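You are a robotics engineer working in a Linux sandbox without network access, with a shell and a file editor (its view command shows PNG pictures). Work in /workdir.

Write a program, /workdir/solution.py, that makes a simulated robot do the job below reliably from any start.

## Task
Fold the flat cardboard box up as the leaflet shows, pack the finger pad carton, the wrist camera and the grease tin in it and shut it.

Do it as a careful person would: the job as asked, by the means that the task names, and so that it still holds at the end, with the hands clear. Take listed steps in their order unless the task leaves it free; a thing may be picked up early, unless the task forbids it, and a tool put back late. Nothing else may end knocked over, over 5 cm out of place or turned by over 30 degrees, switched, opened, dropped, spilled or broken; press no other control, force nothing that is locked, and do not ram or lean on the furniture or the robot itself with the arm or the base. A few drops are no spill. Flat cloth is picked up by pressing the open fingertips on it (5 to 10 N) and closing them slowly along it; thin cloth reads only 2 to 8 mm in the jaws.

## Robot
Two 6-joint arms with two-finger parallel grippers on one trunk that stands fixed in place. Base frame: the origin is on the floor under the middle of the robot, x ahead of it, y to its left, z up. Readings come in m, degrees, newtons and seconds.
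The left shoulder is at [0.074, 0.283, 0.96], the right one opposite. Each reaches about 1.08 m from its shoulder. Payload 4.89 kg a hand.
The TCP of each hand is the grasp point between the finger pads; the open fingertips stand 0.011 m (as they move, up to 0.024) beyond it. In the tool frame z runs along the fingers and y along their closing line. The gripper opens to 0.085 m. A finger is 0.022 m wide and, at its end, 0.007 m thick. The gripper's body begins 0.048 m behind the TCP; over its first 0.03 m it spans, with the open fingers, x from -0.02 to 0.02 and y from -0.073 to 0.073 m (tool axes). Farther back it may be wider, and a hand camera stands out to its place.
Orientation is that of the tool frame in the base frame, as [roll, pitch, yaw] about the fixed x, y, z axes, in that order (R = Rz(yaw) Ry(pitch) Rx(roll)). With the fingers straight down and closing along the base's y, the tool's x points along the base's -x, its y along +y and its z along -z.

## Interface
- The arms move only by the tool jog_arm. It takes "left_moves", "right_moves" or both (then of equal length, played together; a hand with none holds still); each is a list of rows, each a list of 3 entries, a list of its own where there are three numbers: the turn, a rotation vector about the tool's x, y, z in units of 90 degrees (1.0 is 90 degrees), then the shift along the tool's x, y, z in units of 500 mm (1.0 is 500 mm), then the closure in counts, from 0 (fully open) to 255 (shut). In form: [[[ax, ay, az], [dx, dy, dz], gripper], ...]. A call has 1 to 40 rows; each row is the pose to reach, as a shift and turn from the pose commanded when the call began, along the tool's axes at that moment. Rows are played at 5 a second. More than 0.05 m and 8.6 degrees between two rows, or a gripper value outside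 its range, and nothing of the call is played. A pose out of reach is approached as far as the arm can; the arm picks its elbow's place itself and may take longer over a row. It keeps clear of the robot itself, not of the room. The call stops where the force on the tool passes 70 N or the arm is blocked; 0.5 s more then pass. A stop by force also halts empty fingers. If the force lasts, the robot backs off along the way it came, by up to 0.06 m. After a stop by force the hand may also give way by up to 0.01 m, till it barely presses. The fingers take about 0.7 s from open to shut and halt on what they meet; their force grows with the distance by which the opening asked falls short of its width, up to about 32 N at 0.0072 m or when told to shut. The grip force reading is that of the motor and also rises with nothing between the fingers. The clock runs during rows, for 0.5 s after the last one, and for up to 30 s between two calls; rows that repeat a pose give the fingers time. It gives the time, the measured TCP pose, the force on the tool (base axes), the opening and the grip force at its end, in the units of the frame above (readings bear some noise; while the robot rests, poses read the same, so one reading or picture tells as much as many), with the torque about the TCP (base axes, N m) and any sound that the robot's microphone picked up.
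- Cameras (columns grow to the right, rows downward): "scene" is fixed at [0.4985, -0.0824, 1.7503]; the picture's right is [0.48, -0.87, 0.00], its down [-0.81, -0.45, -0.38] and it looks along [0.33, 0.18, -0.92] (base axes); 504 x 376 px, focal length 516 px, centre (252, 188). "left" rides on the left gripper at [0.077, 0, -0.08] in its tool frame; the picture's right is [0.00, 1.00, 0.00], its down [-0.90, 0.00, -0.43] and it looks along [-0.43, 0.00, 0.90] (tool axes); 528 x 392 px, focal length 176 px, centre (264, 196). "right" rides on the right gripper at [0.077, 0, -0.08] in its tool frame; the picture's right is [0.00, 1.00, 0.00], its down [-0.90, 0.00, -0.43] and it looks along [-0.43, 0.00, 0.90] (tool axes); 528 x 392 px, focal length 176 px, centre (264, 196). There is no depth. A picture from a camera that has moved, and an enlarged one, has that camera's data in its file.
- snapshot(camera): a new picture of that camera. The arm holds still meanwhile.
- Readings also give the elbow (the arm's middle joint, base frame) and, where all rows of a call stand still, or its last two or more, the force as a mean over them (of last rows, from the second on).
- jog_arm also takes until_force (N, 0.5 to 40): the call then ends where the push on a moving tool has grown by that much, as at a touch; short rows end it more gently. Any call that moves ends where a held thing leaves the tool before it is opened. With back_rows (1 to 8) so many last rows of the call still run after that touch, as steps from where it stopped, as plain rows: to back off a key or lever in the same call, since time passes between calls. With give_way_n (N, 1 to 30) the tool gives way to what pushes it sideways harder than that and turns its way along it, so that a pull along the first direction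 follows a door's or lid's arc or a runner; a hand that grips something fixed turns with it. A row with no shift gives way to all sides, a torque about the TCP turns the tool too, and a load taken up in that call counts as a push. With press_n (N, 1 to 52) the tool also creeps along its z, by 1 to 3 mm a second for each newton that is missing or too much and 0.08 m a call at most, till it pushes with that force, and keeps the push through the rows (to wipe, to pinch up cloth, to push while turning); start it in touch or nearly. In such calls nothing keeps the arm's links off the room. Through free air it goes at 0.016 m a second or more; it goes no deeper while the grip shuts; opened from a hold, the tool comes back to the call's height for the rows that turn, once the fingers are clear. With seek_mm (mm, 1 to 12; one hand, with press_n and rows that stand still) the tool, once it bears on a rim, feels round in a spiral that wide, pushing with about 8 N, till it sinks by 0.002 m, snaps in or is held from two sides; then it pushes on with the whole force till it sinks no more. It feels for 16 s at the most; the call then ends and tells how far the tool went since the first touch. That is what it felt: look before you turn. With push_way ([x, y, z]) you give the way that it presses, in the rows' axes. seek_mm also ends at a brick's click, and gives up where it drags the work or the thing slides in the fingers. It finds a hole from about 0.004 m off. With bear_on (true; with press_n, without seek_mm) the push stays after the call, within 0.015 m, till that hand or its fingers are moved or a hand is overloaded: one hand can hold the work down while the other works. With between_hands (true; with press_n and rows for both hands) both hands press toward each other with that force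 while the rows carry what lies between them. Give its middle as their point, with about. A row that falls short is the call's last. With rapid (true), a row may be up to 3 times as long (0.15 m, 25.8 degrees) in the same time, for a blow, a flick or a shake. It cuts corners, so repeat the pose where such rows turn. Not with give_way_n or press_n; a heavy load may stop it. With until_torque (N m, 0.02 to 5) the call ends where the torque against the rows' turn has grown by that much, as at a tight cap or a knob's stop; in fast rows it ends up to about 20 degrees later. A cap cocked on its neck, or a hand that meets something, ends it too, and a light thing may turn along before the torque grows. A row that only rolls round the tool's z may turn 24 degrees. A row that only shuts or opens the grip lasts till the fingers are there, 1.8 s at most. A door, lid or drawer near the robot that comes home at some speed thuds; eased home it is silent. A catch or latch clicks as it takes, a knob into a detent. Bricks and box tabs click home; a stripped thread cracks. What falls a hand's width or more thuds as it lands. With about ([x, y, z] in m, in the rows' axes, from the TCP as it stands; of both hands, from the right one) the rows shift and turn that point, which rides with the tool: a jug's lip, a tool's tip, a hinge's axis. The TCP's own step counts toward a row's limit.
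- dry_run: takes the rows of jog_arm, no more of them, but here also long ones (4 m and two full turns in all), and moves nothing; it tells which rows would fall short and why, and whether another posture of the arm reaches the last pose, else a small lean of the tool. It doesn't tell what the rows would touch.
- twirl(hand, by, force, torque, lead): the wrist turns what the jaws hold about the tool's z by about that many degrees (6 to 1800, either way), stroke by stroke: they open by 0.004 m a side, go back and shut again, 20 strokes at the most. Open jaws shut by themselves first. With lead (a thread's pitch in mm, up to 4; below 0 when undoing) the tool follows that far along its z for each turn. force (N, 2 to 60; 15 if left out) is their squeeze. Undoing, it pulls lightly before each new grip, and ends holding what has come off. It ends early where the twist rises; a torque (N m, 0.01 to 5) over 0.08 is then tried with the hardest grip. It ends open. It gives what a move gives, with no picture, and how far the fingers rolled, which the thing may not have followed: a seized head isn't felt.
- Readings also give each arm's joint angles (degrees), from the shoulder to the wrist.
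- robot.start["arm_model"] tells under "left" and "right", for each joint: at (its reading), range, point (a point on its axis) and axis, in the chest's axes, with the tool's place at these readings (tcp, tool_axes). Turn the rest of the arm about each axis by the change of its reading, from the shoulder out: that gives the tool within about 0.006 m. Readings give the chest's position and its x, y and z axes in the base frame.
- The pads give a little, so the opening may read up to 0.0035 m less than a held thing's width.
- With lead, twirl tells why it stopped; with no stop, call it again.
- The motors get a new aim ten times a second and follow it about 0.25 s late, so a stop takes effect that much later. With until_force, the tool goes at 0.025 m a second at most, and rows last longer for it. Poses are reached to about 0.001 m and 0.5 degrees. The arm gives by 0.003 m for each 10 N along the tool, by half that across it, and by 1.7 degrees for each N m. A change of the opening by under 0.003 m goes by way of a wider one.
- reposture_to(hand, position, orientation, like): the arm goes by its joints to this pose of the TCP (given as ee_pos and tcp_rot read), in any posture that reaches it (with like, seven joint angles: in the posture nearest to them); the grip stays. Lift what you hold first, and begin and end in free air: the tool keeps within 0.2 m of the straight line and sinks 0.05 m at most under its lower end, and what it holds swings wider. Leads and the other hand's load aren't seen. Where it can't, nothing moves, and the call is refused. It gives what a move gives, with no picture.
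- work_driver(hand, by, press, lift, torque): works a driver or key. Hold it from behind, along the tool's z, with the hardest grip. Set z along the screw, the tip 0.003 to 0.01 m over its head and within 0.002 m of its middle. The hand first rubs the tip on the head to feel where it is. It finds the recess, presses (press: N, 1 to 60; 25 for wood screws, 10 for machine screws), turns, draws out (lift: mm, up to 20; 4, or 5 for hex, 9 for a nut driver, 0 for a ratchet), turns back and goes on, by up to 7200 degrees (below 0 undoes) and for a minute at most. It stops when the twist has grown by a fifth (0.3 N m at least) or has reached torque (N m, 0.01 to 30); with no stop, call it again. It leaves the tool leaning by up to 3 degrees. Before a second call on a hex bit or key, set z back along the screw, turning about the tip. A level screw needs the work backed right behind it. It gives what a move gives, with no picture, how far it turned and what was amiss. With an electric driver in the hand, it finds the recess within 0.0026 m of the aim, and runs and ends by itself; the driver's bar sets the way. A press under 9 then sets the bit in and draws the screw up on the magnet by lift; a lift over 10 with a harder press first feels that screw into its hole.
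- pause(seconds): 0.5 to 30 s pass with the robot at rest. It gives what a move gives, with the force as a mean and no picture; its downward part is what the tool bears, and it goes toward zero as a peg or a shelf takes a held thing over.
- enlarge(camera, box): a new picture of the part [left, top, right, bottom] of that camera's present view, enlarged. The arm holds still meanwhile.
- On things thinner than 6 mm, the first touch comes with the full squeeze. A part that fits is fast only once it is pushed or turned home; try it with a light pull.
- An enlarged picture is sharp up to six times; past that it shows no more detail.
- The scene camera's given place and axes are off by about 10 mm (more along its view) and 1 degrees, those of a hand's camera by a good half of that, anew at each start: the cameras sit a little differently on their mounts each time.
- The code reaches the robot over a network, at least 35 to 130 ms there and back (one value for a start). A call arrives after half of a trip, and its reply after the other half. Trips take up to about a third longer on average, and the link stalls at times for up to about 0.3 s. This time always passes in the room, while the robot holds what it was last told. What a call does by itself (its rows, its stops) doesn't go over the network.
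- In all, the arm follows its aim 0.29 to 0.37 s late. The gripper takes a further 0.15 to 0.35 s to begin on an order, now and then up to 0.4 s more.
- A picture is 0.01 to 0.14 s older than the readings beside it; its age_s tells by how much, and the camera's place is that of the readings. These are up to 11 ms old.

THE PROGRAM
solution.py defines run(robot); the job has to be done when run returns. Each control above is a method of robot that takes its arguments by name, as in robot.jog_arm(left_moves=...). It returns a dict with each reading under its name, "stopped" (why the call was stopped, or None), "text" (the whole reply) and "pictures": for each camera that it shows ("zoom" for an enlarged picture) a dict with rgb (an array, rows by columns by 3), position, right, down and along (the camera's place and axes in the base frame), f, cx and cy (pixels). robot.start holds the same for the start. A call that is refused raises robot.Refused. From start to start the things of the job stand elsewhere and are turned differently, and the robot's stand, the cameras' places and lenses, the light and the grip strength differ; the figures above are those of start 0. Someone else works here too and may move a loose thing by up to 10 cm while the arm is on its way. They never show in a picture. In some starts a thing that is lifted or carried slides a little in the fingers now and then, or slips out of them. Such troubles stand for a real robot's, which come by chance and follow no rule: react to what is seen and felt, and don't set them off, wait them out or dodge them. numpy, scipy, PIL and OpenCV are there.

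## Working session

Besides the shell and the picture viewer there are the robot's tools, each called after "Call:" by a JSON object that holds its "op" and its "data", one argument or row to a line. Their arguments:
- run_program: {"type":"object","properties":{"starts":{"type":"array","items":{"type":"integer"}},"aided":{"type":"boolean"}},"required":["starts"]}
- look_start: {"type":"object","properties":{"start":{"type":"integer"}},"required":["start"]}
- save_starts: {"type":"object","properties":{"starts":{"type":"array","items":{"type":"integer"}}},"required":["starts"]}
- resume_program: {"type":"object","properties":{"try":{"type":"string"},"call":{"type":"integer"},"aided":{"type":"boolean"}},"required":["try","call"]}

Start 0 reads:
time: 0.0
left_ee_pos: [0.5879, 0.34, 0.9719]
left_tcp_rot: [-180.0, 0.0, 180.0]
left_ft_force: [-0.6, -0.2, -0.7]
left_ft_torque: [0.0, -0.02, 0.01]
left_opening: 0.0852
left_grip_force: 0.0
left_joint angles: [-5.9, 8.4, 0.0, 106.8, 115.2, 90.0, -5.9]
left_elbow: [0.1197, 0.4181, 1.3819]
right_ee_pos: [0.6532, -0.2502, 0.9825]
right_tcp_rot: [180.0, 0.0, -180.0]
right_ft_force: [0.3, -0.8, 0.7]
right_ft_torque: [0.0, 0.01, -0.01]
right_opening: 0.0854
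right_grip_force: 0.1
right_joint angles: [3.4, 18.6, 0.0, 92.1, 110.7, 90.0, 3.4]
right_elbow: [0.1957, -0.4045, 1.3627]
chest position: [0.0001, 0.0002, 0.9601]
chest axes: [[1.0, 0.0, 0.0], [0.0, 1.0, 0.0], [0.0, 0.0, 1.0]]
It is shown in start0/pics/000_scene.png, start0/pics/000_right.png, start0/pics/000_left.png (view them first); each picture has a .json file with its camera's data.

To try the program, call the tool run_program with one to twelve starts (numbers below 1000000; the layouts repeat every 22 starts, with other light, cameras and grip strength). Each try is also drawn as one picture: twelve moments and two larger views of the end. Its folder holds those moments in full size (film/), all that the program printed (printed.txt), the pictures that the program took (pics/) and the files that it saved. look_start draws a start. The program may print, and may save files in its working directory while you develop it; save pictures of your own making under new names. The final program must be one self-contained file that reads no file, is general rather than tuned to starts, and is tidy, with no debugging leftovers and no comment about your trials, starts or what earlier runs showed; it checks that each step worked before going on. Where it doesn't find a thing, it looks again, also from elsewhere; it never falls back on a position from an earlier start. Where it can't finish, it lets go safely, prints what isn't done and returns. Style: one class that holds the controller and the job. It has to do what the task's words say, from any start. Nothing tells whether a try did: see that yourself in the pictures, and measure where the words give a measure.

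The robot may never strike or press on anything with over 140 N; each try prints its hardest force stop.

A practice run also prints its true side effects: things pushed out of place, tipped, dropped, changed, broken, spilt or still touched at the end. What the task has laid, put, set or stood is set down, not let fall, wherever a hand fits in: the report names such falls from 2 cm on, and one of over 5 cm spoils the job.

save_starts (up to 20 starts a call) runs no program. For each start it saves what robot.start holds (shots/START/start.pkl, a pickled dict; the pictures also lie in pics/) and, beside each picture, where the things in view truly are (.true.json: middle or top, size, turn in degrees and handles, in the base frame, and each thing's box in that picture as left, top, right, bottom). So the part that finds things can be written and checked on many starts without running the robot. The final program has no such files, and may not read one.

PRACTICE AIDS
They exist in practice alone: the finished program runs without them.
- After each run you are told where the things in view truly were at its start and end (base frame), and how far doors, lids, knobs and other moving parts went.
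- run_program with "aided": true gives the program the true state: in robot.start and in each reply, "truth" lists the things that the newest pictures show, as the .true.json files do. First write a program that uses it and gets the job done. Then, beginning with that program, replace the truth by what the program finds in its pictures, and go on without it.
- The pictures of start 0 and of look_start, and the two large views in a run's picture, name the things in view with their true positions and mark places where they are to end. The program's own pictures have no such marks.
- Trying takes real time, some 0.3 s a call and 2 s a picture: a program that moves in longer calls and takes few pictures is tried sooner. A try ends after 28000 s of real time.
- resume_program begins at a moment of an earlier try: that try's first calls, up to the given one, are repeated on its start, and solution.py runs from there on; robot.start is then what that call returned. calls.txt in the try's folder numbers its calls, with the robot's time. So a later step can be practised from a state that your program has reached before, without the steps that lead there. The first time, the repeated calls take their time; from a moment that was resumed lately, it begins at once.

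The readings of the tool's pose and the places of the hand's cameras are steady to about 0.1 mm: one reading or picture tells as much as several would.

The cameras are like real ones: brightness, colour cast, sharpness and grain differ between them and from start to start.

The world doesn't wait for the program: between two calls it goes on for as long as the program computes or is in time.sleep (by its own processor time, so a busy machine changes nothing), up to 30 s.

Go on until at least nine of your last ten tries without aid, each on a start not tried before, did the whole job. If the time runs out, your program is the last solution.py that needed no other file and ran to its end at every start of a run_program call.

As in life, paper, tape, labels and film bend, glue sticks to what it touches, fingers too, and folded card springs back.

```bash
cd /workdir; ls -laR . | head -100; for f in start0/pics/*.json; do echo $f; cat $f; echo; done; nproc; free -g; python3 -V
```

```text
.:
total 16
drwxr-xr-x  4 agent agent 4096 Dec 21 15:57 .
drwxr-xr-x 22 root  root  4096 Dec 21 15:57 ..
drwxr-xr-x  2 agent agent 4096 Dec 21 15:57 pics
drwxr-xr-x  3 agent agent 4096 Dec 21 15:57 start0

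./pics:
total 8
drwxr-xr-x 2 agent agent 4096 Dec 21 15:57 .
drwxr-xr-x 4 agent agent 4096 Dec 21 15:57 ..

./start0:
total 12
drwxr-xr-x 3 agent agent 4096 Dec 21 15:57 .
drwxr-xr-x 4 agent agent 4096 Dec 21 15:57 ..
drwxr-xr-x 2 agent agent 4096 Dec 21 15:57 pics

./start0/pics:
total 848
drwxr-xr-x 2 agent agent   4096 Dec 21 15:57 .
drwxr-xr-x 3 agent agent   4096 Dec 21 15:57 ..
-rw-r--r-- 1 agent agent    194 Jan  1  1970 000_left.json
-rw-r--r-- 1 agent agent 287432 Jan  1  1970 000_left.png
-rw-r--r-- 1 agent agent    195 Jan  1  1970 000_right.json
-rw-r--r-- 1 agent agent 283687 Jan  1  1970 000_right.png
-rw-r--r-- 1 agent agent    198 Jan  1  1970 000_scene.json
-rw-r--r-- 1 agent agent 266379 Jan  1  1970 000_scene.png
start0/pics/000_left.json
{"position": [0.5109, 0.3402, 1.0509], "right": [-0.0, 1.0, -0.0004], "down": [0.9023, 0.0002, 0.4311], "along": [0.4311, -0.0004, -0.9023], "f": 175.5, "cx": 264.0, "cy": 196.0, "age_s": 0.105}
start0/pics/000_right.json
{"position": [0.5757, -0.2505, 1.0624], "right": [0.0005, 1.0, 0.0001], "down": [0.9024, -0.0005, 0.431], "along": [0.431, -0.0002, -0.9024], "f": 175.5, "cx": 264.0, "cy": 196.0, "age_s": 0.107}
start0/pics/000_scene.json
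{"position": [0.4985, -0.0824, 1.7503], "right": [0.4843, -0.8749, 0.0], "down": [-0.8086, -0.4476, -0.3817], "along": [0.334, 0.1849, -0.9243], "f": 516.5, "cx": 252.0, "cy": 188.0, "age_s": 0.106}
2
               total        used        free      shared  buff/cache   available
Mem:               3           0           3           0           0           3
Swap:              0           0           0
Python 3.13.15
```

View /workdir/start0/pics/000_scene.png

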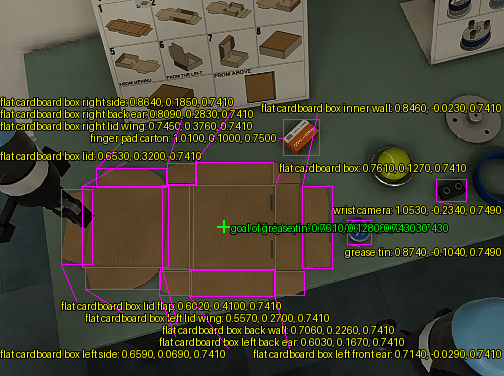

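View /workdir/start0/pics/000_right.png

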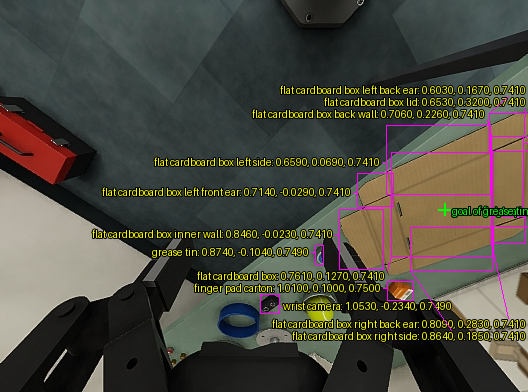

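View /workdir/start0/pics/000_left.png

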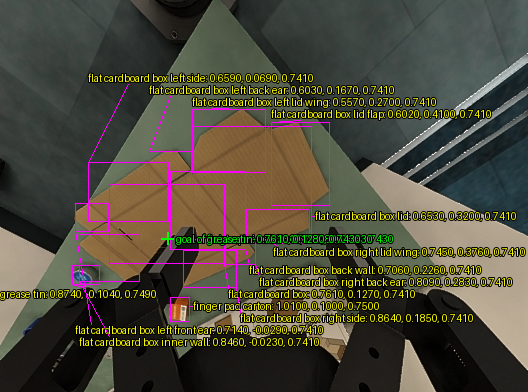

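Call:
{"op": "save_starts", "data": {
  "starts": [0,1,2,3,4,5,6,7,8,9,10,11,12,13,14,15,16,17,18,19]
}}

```text
shots/0: start.pkl, pics/000_scene.true.json, pics/000_right.true.json, pics/000_left.true.json
shots/1: start.pkl, pics/000_scene.true.json, pics/000_right.true.json, pics/000_left.true.json
shots/2: start.pkl, pics/000_scene.true.json, pics/000_right.true.json, pics/000_left.true.json
shots/3: start.pkl, pics/000_scene.true.json, pics/000_right.true.json, pics/000_left.true.json
shots/4: start.pkl, pics/000_scene.true.json, pics/000_right.true.json, pics/000_left.true.json
shots/5: start.pkl, pics/000_scene.true.json, pics/000_right.true.json, pics/000_left.true.json
shots/6: start.pkl, pics/000_scene.true.json, pics/000_right.true.json, pics/000_left.true.json
shots/7: start.pkl, pics/000_scene.true.json, pics/000_right.true.json, pics/000_left.true.json
shots/8: start.pkl, pics/000_scene.true.json, pics/000_right.true.json, pics/000_left.true.json
shots/9: start.pkl, pics/000_scene.true.json, pics/000_right.true.json, pics/000_left.true.json
shots/10: start.pkl, pics/000_scene.true.json, pics/000_right.true.json, pics/000_left.true.json
shots/11: start.pkl, pics/000_scene.true.json, pics/000_right.true.json, pics/000_left.true.json
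shots/12: start.pkl, pics/000_scene.true.json, pics/000_right.true.json, pics/000_left.true.json
shots/13: start.pkl, pics/000_scene.true.json, pics/000_right.true.json, pics/000_left.true.json
shots/14: start.pkl, pics/000_scene.true.json, pics/000_right.true.json, pics/000_left.true.json
shots/15: start.pkl, pics/000_scene.true.json, pics/000_right.true.json, pics/000_left.true.json
shots/16: start.pkl, pics/000_scene.true.json, pics/000_right.true.json, pics/000_left.true.json
shots/17: start.pkl, pics/000_scene.true.json, pics/000_right.true.json, pics/000_left.true.json
shots/18: start.pkl, pics/000_scene.true.json, pics/000_right.true.json, pics/000_left.true.json
shots/19: start.pkl, pics/000_scene.true.json, pics/000_right.true.json, pics/000_left.true.json
```

```bash
cd /workdir; cat > solution.py <<'E'
import pickle
def run(robot):
    print({k:v for k,v in robot.start.items() if k not in('pictures',)})
    print([m for m in dir(robot)])
    r=robot.enlarge(camera='scene',box=[80,0,330,120])
    print(r['text'])
    r=robot.enlarge(camera='scene',box=[90,0,210,60])
    r=robot.enlarge(camera='scene',box=[190,0,310,60])
    r=robot.enlarge(camera='scene',box=[90,40,220,110])
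    r=robot.enlarge(camera='scene',box=[190,40,320,110])
    r=robot.enlarge(camera='scene',box=[50,130,350,320])
    r=robot.enlarge(camera='scene',box=[240,150,350,310])
    r=robot.enlarge(camera='scene',box=[50,150,200,310])
    print(r['text'])
    print({k:(v if k!='rgb' else v.shape) for k,v in r['pictures']['zoom'].items()})
E
```

```text
(no output)
```

Call:
{"op": "run_program", "data": {
  "starts": [0],
  "aided": true
}}

```text
start 0: the program ran to its end; ended at 1 s after 8 calls; force stops 0; side effects: none; picture: runs/002_start0/film.png
truly, at the start (base frame, m): flat cardboard box middle [0.761, 0.127, 0.741], turned 29.0 degrees; finger pad carton middle [1.01, 0.1, 0.75], turned 165.0 degrees; flat cardboard box inside top [0.761, 0.128, 0.743], turned 29.0 degrees; wrist camera middle [1.053, -0.234, 0.749], turned -40.0 degrees; grease tin middle [0.874, -0.104, 0.749], turned -3.0 degrees; flat cardboard box lid middle [0.653, 0.32, 0.741], turned to 0.0 degrees (shut 90.0, open 0.0); flat cardboard box lid flap middle [0.602, 0.41, 0.741], turned to 0.0 degrees (shut 90.0, open 0.0); flat cardboard box left lid wing middle [0.557, 0.27, 0.741], turned to 0.0 degrees (shut 90.0, open 0.0); flat cardboard box right lid wing middle [0.745, 0.376, 0.741], turned to 0.0 degrees (shut 90.0, open 0.0); flat cardboard box back wall middle [0.706, 0.226, 0.741], turned to -0.0 degrees (shut 90.0, open 0.0); flat cardboard box left back ear middle [0.603, 0.167, 0.741], turned to 0.0 degrees (shut 90.0, open 0.0); flat cardboard box right back ear middle [0.809, 0.283, 0.741], turned to 0.0 degrees (shut 90.0, open 0.0); flat cardboard box left front ear middle [0.714, -0.029, 0.741], turned to -0.0 degrees (shut 90.0, open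 0.0); flat cardboard box left side middle [0.659, 0.069, 0.741], turned to 0.0 degrees (shut 90.0, open 0.0); flat cardboard box inner wall middle [0.846, -0.023, 0.741], turned to -0.0 degrees (shut 90.0, open 0.0); flat cardboard box right side middle [0.864, 0.185, 0.741], turned to 0.0 degrees (shut 90.0, open 0.0)
truly, at the end (base frame, m): flat cardboard box middle [0.761, 0.127, 0.741], turned 29.0 degrees; finger pad carton middle [1.01, 0.1, 0.75], turned 165.0 degrees; flat cardboard box inside top [0.761, 0.128, 0.743], turned 29.0 degrees; wrist camera middle [1.053, -0.234, 0.749], turned -40.0 degrees; grease tin middle [0.874, -0.104, 0.749], turned -3.0 degrees; flat cardboard box lid middle [0.653, 0.32, 0.741], turned to 0.0 degrees (shut 90.0, open 0.0); flat cardboard box lid flap middle [0.602, 0.41, 0.741], turned to 0.0 degrees (shut 90.0, open 0.0); flat cardboard box left lid wing middle [0.557, 0.27, 0.741], turned to 0.0 degrees (shut 90.0, open 0.0); flat cardboard box right lid wing middle [0.745, 0.376, 0.741], turned to 0.0 degrees (shut 90.0, open 0.0); flat cardboard box back wall middle [0.706, 0.226, 0.741], turned to -0.0 degrees (shut 90.0, open 0.0); flat cardboard box left back ear middle [0.603, 0.167, 0.741], turned to 0.0 degrees (shut 90.0, open 0.0); flat cardboard box right back ear middle [0.809, 0.283, 0.741], turned to 0.0 degrees (shut 90.0, open 0.0); flat cardboard box left front ear middle [0.714, -0.029, 0.741], turned to -0.0 degrees (shut 90.0, open 0.0); flat cardboard box left side middle [0.659, 0.069, 0.741], turned to 0.0 degrees (shut 90.0, open 0.0); flat cardboard box inner wall middle [0.846, -0.023, 0.741], turned to -0.0 degrees (shut 90.0, open 0.0); flat cardboard box right side middle [0.864, 0.185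, 0.741], turned to 0.0 degrees (shut 90.0, open 0.0)
truly, parts that move: flat cardboard box lid turns from 90 (shut) to 0 (open) degrees: 0 at the start, 0 to 0 on the way, 0 at the end; flat cardboard box lid flap turns from 90 (shut) to 0 (open) degrees: 0 at the start, 0 to 0 on the way, 0 at the end; flat cardboard box left lid wing turns from 90 (shut) to 0 (open) degrees: 0 at the start, 0 to 0 on the way, 0 at the end; flat cardboard box right lid wing turns from 90 (shut) to 0 (open) degrees: 0 at the start, 0 to 0 on the way, 0 at the end; flat cardboard box back wall turns from 90 (shut) to 0 (open) degrees: -0 at the start, -0 to -0 on the way, -0 at the end; flat cardboard box left back ear turns from 90 (shut) to 0 (open) degrees: 0 at the start, 0 to 0 on the way, 0 at the end; flat cardboard box right back ear turns from 90 (shut) to 0 (open) degrees: 0 at the start, 0 to 0 on the way, 0 at the end; flat cardboard box left front ear turns from 90 (shut) to 0 (open) degrees: -0 at the start, -0 to -0 on the way, -0 at the end
.833, 0.0, 0.741], 'now': -0.0, 'shut_open': [90.0, 0.0]}, {'name': 'flat cardboard box right side', 'centre': [0.864, 0.185, 0.741], 'moves': 'turns', 'axis': [0.49, -0.87, 0.0], 'pivot': [0.841, 0.172, 0.741], 'now': 0.0, 'shut_open': [90.0, 0.0]}], 'arm_model': {'left': {'at': [-5.92, 8.4, 0.0, 106.77, 115.17, 89.98, -5.91], 'range': [[-170.0, 170.0], [-95.0, 112.0], [0.0, 0.0], [2.0, 164.0], [-66.0, 273.0], [-170.0, 170.0], [-175.0, 175.0]], 'point': [[0.06, 0.42, 0.0], [0.0742, 0.2827, 0.0], [0.0742, 0.2827, 0.0], [0.1225, 0.4194, 0.4204], [0.4753, 0.4561, 0.2537], [0.4885, 0.3297, 0.2537], [0.5879, 0.34, 0.1537]], 'axis': [[0.0, 0.0, -1.0], [-0.1032, 0.9947, 0.0], [0.0, 0.0, 0.0], [-0.1032, 0.9947, 0.0], [0.1032, -0.9947, 0.0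], [0.9947, 0.1032, 0.0001], [-0.0001, 0.0003, 1.0]], 'slides': [False, False, False, False, False, False, False], 'tcp': [0.5879, 0.34, 0.0117], 'tool_axes': [[-1.0, -0.0002, -0.0001], [-0.0002, 1.0, -0.0003], [0.0001, -0.0003, -1.0]]}, 'right': {'at': [3.44, 18.6, 0.0, 92.06, 110.67, 90.0, 3.45], 'range': [[-170.0, 170.0], [-95.0, 112.0], [0.0, 0.0], [2.0, 164.0], [-66.0, 273.0], [-170.0, 170.0], [-175.0, 175.0]], 'point': [[0.06, -0.42, 0.0], [0.0517, -0.2823, 0.0], [0.0517, -0.2823, 0.0], [0.1949, -0.4049, 0.4028], [0.561, -0.3829, 0.2645], [0.5534, -0.2561, 0.2645], [0.6532, -0.2501, 0.1645]], 'axis': [[0.0, 0.0, 1.0], [-0.06, 0.9982, 0.0], [0.0, 0.0, 0.0], [-0.06, 0.9982, 0.0], [0.06, -0.9982, 0.0], [-0.9982, -0.06, -0.0002], [0.0002, 0.0001, -1.0]], 'slides': [False, False, False, False, False, False, False], 'tcp': [0.6533, -0.2501, 0.0225], 'tool_axes': [[-1.0, 0.0001, -0.0002], [0.0001, 1.0, 0.0001], [0.0002, 0.0001, -1.0]]}}}
['Refused', '__class__', '__delattr__', '__dict__', '__dir__', '__doc__', '__eq__', '__firstlineno__', '__format__', '__ge__', '__getattr__', '__getattribute__', '__getstate__', '__gt__', '__hash__', '__init__', '__init_subclass__', '__le__', '__lt__', '__module__', '__ne__', '__new__', '__reduce__', '__reduce_ex__', '__repr__', '__setattr__', '__sizeof__', '__static_attributes__', '__str__', '__subclasshook__', '__weakref__', '_answer', '_n', 'start']
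2.02 times; it has an f, cx and cy of its own
2.35 times; it has an f, cx and cy of its own
{'position': array([ 0.4985, -0.0824,  1.7503]), 'right': array([ 0.4843, -0.8749,  0.    ]), 'down': array([-0.8086, -0.4476, -0.3817]), 'along': array([ 0.334 ,  0.1849, -0.9243]), 'f': 1213.8, 'cx': 550.5, 'cy': 89.3, 'age_s': 0.091, 'rgb': (376, 504, 3)}
```

```bash
cd /workdir; ls -R runs | head -60; cat runs/002_start0/printed.txt | head -c 9000; echo; cat shots/0/pics/000_scene.true.json; ls shots/0/pics
```

```text
runs:
002_start0

runs/002_start0:
calls.txt
film
film.png
pics
printed.txt
solution.py

runs/002_start0/film:
00_0s.png
01_0s.png
02_0s.png
03_0s.png
04_0s.png
05_0s.png
06_1s.png
07_1s.png
08_1s.png
09_1s.png
10_1s.png
11_1s.png

runs/002_start0/pics:
000_left.json
000_left.png
000_right.json
000_right.png
000_scene.json
000_scene.png
001_zoom.json
001_zoom.png
002_zoom.json
002_zoom.png
003_zoom.json
003_zoom.png
004_zoom.json
004_zoom.png
005_zoom.json
005_zoom.png
006_zoom.json
006_zoom.png
007_zoom.json
007_zoom.png
008_zoom.json
008_zoom.png
{'stopped': None, 'text': 'time: 0.0\nleft_ee_pos: [0.5879, 0.34, 0.9719]\nleft_tcp_rot: [-180.0, 0.0, 180.0]\nleft_ft_force: [-0.6, -0.2, -0.7]\nleft_ft_torque: [0.0, -0.02, 0.01]\nleft_opening: 0.0852\nleft_grip_force: 0.0\nleft_joint angles: [-5.9, 8.4, 0.0, 106.8, 115.2, 90.0, -5.9]\nleft_elbow: [0.1197, 0.4181, 1.3819]\nright_ee_pos: [0.6532, -0.2502, 0.9825]\nright_tcp_rot: [180.0, 0.0, -180.0]\nright_ft_force: [0.3, -0.8, 0.7]\nright_ft_torque: [0.0, 0.01, -0.01]\nright_opening: 0.0854\nright_grip_force: 0.1\nright_joint angles: [3.4, 18.6, 0.0, 92.1, 110.7, 90.0, 3.4]\nright_elbow: [0.1957, -0.4045, 1.3627]\nchest position: [0.0001, 0.0002, 0.9601]\nchest axes: [[1.0, 0.0, 0.0], [0.0, 1.0, 0.0], [0.0, 0.0, 1.0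]]', 'time': 0.0, 'left_ee_pos': [0.5879, 0.34, 0.9719], 'left_tcp_rot': [-180.0, 0.0, 180.0], 'left_ft_force': [-0.6, -0.2, -0.7], 'left_ft_torque': [0.0, -0.02, 0.01], 'left_opening': 0.0852, 'left_grip_force': 0.0, 'left_joint angles': [-5.9, 8.4, 0.0, 106.8, 115.2, 90.0, -5.9], 'left_elbow': [0.1197, 0.4181, 1.3819], 'right_ee_pos': [0.6532, -0.2502, 0.9825], 'right_tcp_rot': [180.0, 0.0, -180.0], 'right_ft_force': [0.3, -0.8, 0.7], 'right_ft_torque': [0.0, 0.01, -0.01], 'right_opening': 0.0854, 'right_grip_force': 0.1, 'right_joint angles': [3.4, 18.6, 0.0, 92.1, 110.7, 90.0, 3.4], 'right_elbow': [0.1957, -0.4045, 1.3627], 'chest position': [0.0001, 0.0002, 0.9601], 'chest axes': [[1.0, 0.0, 0.0], [0.0, 1.0, 0.0], [0.0, 0.0, 1.0]], 'truth': [{'name': 'flat cardboard box', 'centre': [0.761, 0.127, 0.741], 'size': [0.183, 0.173, 0.003], 'yaw': 29.0, 'tilt': 0, 'foot_top_z': [0.74, 0.743]}, {'name': 'finger pad carton', 'centre': [1.01, 0.1, 0.75], 'size': [0.07, 0.044, 0.02], 'yaw': 165.0, 'tilt': 0, 'foot_top_z': [0.74, 0.76]}, {'name': 'flat cardboard box inside', 'top': [0.761, 0.128, 0.743], 'size': [0.156, 0.136], 'yaw': 29.0}, {'name': 'wrist camera', 'centre': [1.053, -0.234, 0.749], 'size': [0.052, 0.03, 0.019], 'yaw': -40.0, 'tilt': 0, 'foot_top_z': [0.74, 0.759]}, {'name': 'grease tin', 'centre': [0.874, -0.104, 0.749], 'size': [0.046, 0.046, 0.019], 'yaw': -3.0, 'tilt': 0, 'foot_top_z': [0.74, 0.759]}, {'name': 'flat cardboard box lid', 'centre': [0.653, 0.32, 0.741], 'moves': 'turns', 'axis': [0.87, 0.49, 0.0], 'pivot': [0.693, 0.249, 0.741], 'now': 0.0, 'shut_open': [90.0, 0.0]}, {'name': 'flat cardboard box lid flap', 'centre': [0.602, 0.41, 0.741], 'handles': [[0.594, 0.423, 0.741]], 'moves': 'turns', 'axis': [0.87, 0.49, 0.0], 'pivot': [0.613, 0.39, 0.741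], 'now': 0.0, 'shut_open': [90.0, 0.0]}, {'name': 'flat cardboard box left lid wing', 'centre': [0.557, 0.27, 0.741], 'handles': [[0.537, 0.272, 0.741]], 'moves': 'turns', 'axis': [-0.49, 0.87, 0.0], 'pivot': [0.577, 0.277, 0.741], 'now': 0.0, 'shut_open': [90.0, 0.0]}, {'name': 'flat cardboard box right lid wing', 'centre': [0.745, 0.376, 0.741], 'handles': [[0.753, 0.394, 0.741]], 'moves': 'turns', 'axis': [0.49, -0.87, 0.0], 'pivot': [0.728, 0.363, 0.741], 'now': 0.0, 'shut_open': [90.0, 0.0]}, {'name': 'flat cardboard box back wall', 'centre': [0.706, 0.226, 0.741], 'moves': 'turns', 'axis': [0.87, 0.49, 0.0], 'pivot': [0.719, 0.202, 0.741], 'now': -0.0, 'shut_open': [90.0, 0.0]}, {'name': 'flat cardboard box left back ear', 'centre': [0.603, 0.167, 0.741], 'handles': [[0.601, 0.192, 0.741]], 'moves': 'turns', 'axis': [0.87, 0.49, 0.0], 'pivot': [0.617, 0.141, 0.741], 'now': 0.0, 'shut_open': [90.0, 0.0]}, {'name': 'flat cardboard box right back ear', 'centre': [0.809, 0.283, 0.741], 'handles': [[0.794, 0.301, 0.741]], 'moves': 'turns', 'axis': [0.87, 0.49, 0.0], 'pivot': [0.824, 0.258, 0.741], 'now': 0.0, 'shut_open': [90.0, 0.0]}, {'name': 'flat cardboard box left front ear', 'centre': [0.714, -0.029, 0.741], 'handles': [[0.734, -0.044, 0.741]], 'moves': 'turns', 'axis': [-0.87, -0.49, 0.0], 'pivot': [0.699, -0.004, 0.741], 'now': -0.0, 'shut_open': [90.0, 0.0]}, {'name': 'flat cardboard box left side', 'centre': [0.659, 0.069, 0.741], 'moves': 'turns', 'axis': [-0.49, 0.87, 0.0], 'pivot': [0.682, 0.082, 0.741], 'now': 0.0, 'shut_open': [90.0, 0.0]}, {'name': 'flat cardboard box inner wall', 'centre': [0.846, -0.023, 0.741], 'handles': [[0.855, -0.039, 0.741]], 'moves': 'turns', 'axis': [-0.87, -0.49, 0.0], 'pivot': [0.833, 0.0, 0.741], 'now': -0.0, 'shut_open': [90.0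, 0.0]}, {'name': 'flat cardboard box right side', 'centre': [0.864, 0.185, 0.741], 'moves': 'turns', 'axis': [0.49, -0.87, 0.0], 'pivot': [0.841, 0.172, 0.741], 'now': 0.0, 'shut_open': [90.0, 0.0]}], 'arm_model': {'left': {'at': [-5.92, 8.4, 0.0, 106.77, 115.17, 89.98, -5.91], 'range': [[-170.0, 170.0], [-95.0, 112.0], [0.0, 0.0], [2.0, 164.0], [-66.0, 273.0], [-170.0, 170.0], [-175.0, 175.0]], 'point': [[0.06, 0.42, 0.0], [0.0742, 0.2827, 0.0], [0.0742, 0.2827, 0.0], [0.1225, 0.4194, 0.4204], [0.4753, 0.4561, 0.2537], [0.4885, 0.3297, 0.2537], [0.5879, 0.34, 0.1537]], 'axis': [[0.0, 0.0, -1.0], [-0.1032, 0.9947, 0.0], [0.0, 0.0, 0.0], [-0.1032, 0.9947, 0.0], [0.1032, -0.9947, 0.0], [0.9947, 0.1032, 0.0001], [-0.0001, 0.0003, 1.0]], 'slides': [False, False, False, False, False, False, False], 'tcp': [0.5879, 0.34, 0.0117], 'tool_axes': [[-1.0, -0.0002, -0.0001], [-0.0002, 1.0, -0.0003], [0.0001, -0.0003, -1.0]]}, 'right': {'at': [3.44, 18.6, 0.0, 92.06, 110.67, 90.0, 3.45], 'range': [[-170.0, 170.0], [-95.0, 112.0], [0.0, 0.0], [2.0, 164.0], [-66.0, 273.0], [-170.0, 170.0], [-175.0, 175.0]], 'point': [[0.06, -0.42, 0.0], [0.0517, -0.2823, 0.0], [0.0517, -0.2823, 0.0], [0.1949, -0.4049, 0.4028], [0.561, -0.3829, 0.2645], [0.5534, -0.2561, 0.2645], [0.6532, -0.2501, 0.1645]], 'axis': [[0.0, 0.0, 1.0], [-0.06, 0.9982, 0.0], [0.0, 0.0, 0.0], [-0.06, 0.9982, 0.0], [0.06, -0.9982, 0.0], [-0.9982, -0.06, -0.0002], [0.0002, 0.0001, -1.0]], 'slides': [False, False, False, False, False, False, False], 'tcp': [0.6533, -0.2501, 0.0225], 'tool_axes': [[-1.0, 0.0001, -0.0002], [0.0001, 1.0, 0.0001], [0.0002, 0.0001, -1.0]]}}}
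['Refused', '__class__', '__delattr__', '__dict__', '__dir__', '__doc__', '__eq__', '__firstlineno__', '__format__', '__ge__', '__getattr__', '__getattribute__', '__getstate__', '__gt__', '__hash__', '__init__', '__init_subclass__', '__le__', '__lt__', '__module__', '__ne__', '__new__', '__reduce__', '__reduce_ex__', '__repr__', '__setattr__', '__sizeof__', '__static_attributes__', '__str__', '__subclasshook__', '__weakref__', '_answer', '_n', 'start']
2.02 times; it has an f, cx and cy of its own
2.35 times; it has an f, cx and cy of its own
{'position': array([ 0.4985, -0.0824,  1.7503]), 'right': array([ 0.4843, -0.8749,  0.    ]), 'down': array([-0.8086, -0.4476, -0.3817]), 'along': array([ 0.334 ,  0.1849, -0.9243]), 'f': 1213.8, 'cx': 550.5, 'cy': 89.3, 'age_s': 0.091, 'rgb': (376, 504, 3)}

{"time_s": 0.0, "things": [{"name": "flat cardboard box", "centre": [0.761, 0.127, 0.741], "size": [0.183, 0.173, 0.003], "yaw": 29.0, "tilt": 0, "foot_top_z": [0.74, 0.743], "box": [189, 185, 275, 270]}, {"name": "finger pad carton", "centre": [1.01, 0.1, 0.75], "size": [0.07, 0.044, 0.02], "yaw": 165.0, "tilt": 0, "foot_top_z": [0.74, 0.76], "box": [283, 119, 319, 155]}, {"name": "flat cardboard box inside", "top": [0.761, 0.128, 0.743], "size": [0.156, 0.136], "yaw": 29.0}, {"name": "wrist camera", "centre": [1.053, -0.234, 0.749], "size": [0.052, 0.03, 0.019], "yaw": -40.0, "tilt": 0, "foot_top_z": [0.74, 0.759], "box": [436, 179, 466, 201]}, {"name": "grease tin", "centre": [0.874, -0.104, 0.749], "size": [0.046, 0.046, 0.019], "yaw": -3.0, "tilt": 0, "foot_top_z": [0.74, 0.759], "box": [347, 220, 371, 244]}, {"name": "flat cardboard box lid", "centre": [0.653, 0.32, 0.741], "moves": "turns", "axis": [0.87, 0.49, 0.0], "pivot": [0.693, 0.249, 0.741], "now": 0.0, "shut_open":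 [90.0, 0.0], "box": [82, 186, 168, 267]}, {"name": "flat cardboard box lid flap", "centre": [0.602, 0.41, 0.741], "handles": [[0.594, 0.423, 0.741]], "moves": "turns", "axis": [0.87, 0.49, 0.0], "pivot": [0.613, 0.39, 0.741], "now": 0.0, "shut_open": [90.0, 0.0], "box": [61, 189, 92, 264]}, {"name": "flat cardboard box left lid wing", "centre": [0.557, 0.27, 0.741], "handles": [[0.537, 0.272, 0.741]], "moves": "turns", "axis": [-0.49, 0.87, 0.0], "pivot": [0.577, 0.277, 0.741], "now": 0.0, "shut_open": [90.0, 0.0], "box": [85, 267, 160, 289]}, {"name": "flat cardboard box right lid wing", "centre": [0.745, 0.376, 0.741], "handles": [[0.753, 0.394, 0.741]], "moves": "turns", "axis": [0.49, -0.87, 0.0], "pivot": [0.728, 0.363, 0.741], "now": 0.0, "shut_open": [90.0, 0.0], "box": [96, 168, 166, 187]}, {"name": "flat cardboard box back wall", "centre": [0.706, 0.226, 0.741], "moves": "turns", "axis": [0.87, 0.49, 0.0], "pivot": [0.719, 0.202, 0.741], "now": -0.0, "shut_open": [90.0, 0.0], "box": [162, 185, 193, 269]}, {"name": "flat cardboard box left back ear", "centre": [0.603, 0.167, 0.741], "handles": [[0.601, 0.192, 0.741]], "moves": "turns", "axis": [0.87, 0.49, 0.0], "pivot": [0.617, 0.141, 0.741], "now": 0.0, "shut_open": [90.0, 0.0], "box": [159, 271, 191, 295]}, {"name": "flat cardboard box right back ear", "centre": [0.809, 0.283, 0.741], "handles": [[0.794, 0.301, 0.741]], "moves": "turns", "axis": [0.87, 0.49, 0.0], "pivot": [0.824, 0.258, 0.741], "now": 0.0, "shut_open": [90.0, 0.0], "box": [167, 163, 196, 184]}, {"name": "flat cardboard box left front ear", "centre": [0.714, -0.029, 0.741], "handles": [[0.734, -0.044, 0.741]], "moves": "turns", "axis": [-0.87, -0.49, 0.0], "pivot": [0.699, -0.004, 0.741], "now": -0.0, "shut_open": [90.0, 0.0], "box": [274, 271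, 304, 295]}, {"name": "flat cardboard box left side", "centre": [0.659, 0.069, 0.741], "moves": "turns", "axis": [-0.49, 0.87, 0.0], "pivot": [0.682, 0.082, 0.741], "now": 0.0, "shut_open": [90.0, 0.0], "box": [189, 269, 275, 296]}, {"name": "flat cardboard box inner wall", "centre": [0.846, -0.023, 0.741], "handles": [[0.855, -0.039, 0.741]], "moves": "turns", "axis": [-0.87, -0.49, 0.0], "pivot": [0.833, 0.0, 0.741], "now": -0.0, "shut_open": [90.0, 0.0], "box": [302, 186, 332, 268]}, {"name": "flat cardboard box right side", "centre": [0.864, 0.185, 0.741], "moves": "turns", "axis": [0.49, -0.87, 0.0], "pivot": [0.841, 0.172, 0.741], "now": 0.0, "shut_open": [90.0, 0.0], "box": [195, 162, 273, 185]}]}000_left.json
000_left.png
000_left.true.json
000_right.json
000_right.png
000_right.true.json
000_scene.json
000_scene.png
000_scene.true.json
```

```bash
cd /workdir; python3 -c "
from PIL import Image
import glob
fs=sorted(glob.glob('runs/002_start0/pics/00[1-8]_zoom.png'))
ims=[Image.open(f) for f in fs]
print([i.size for i in ims])
W=Image.new('RGB',(1008,752))
for k,i in enumerate(ims[1:5]): W.paste(i,((k%2)*504,(k//2)*376))
W.save('/tmp/a.png')
W=Image.new('RGB',(1008,752))
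for k,i in enumerate([ims[0]]+ims[5:]): W.paste(i,((k%2)*504,(k//2)*376))
W.save('/tmp/b.png')
W=Image.new('RGB',(504*4,376*5))
for k in range(20): W.paste(Image.open(f'shots/{k}/pics/000_scene.png'),((k%4)*504,(k//4)*376))
W.save('/tmp/c.png')
"
```

```text
[(504, 376), (504, 376), (504, 376), (504, 376), (504, 376), (504, 376), (504, 376), (504, 376)]
```

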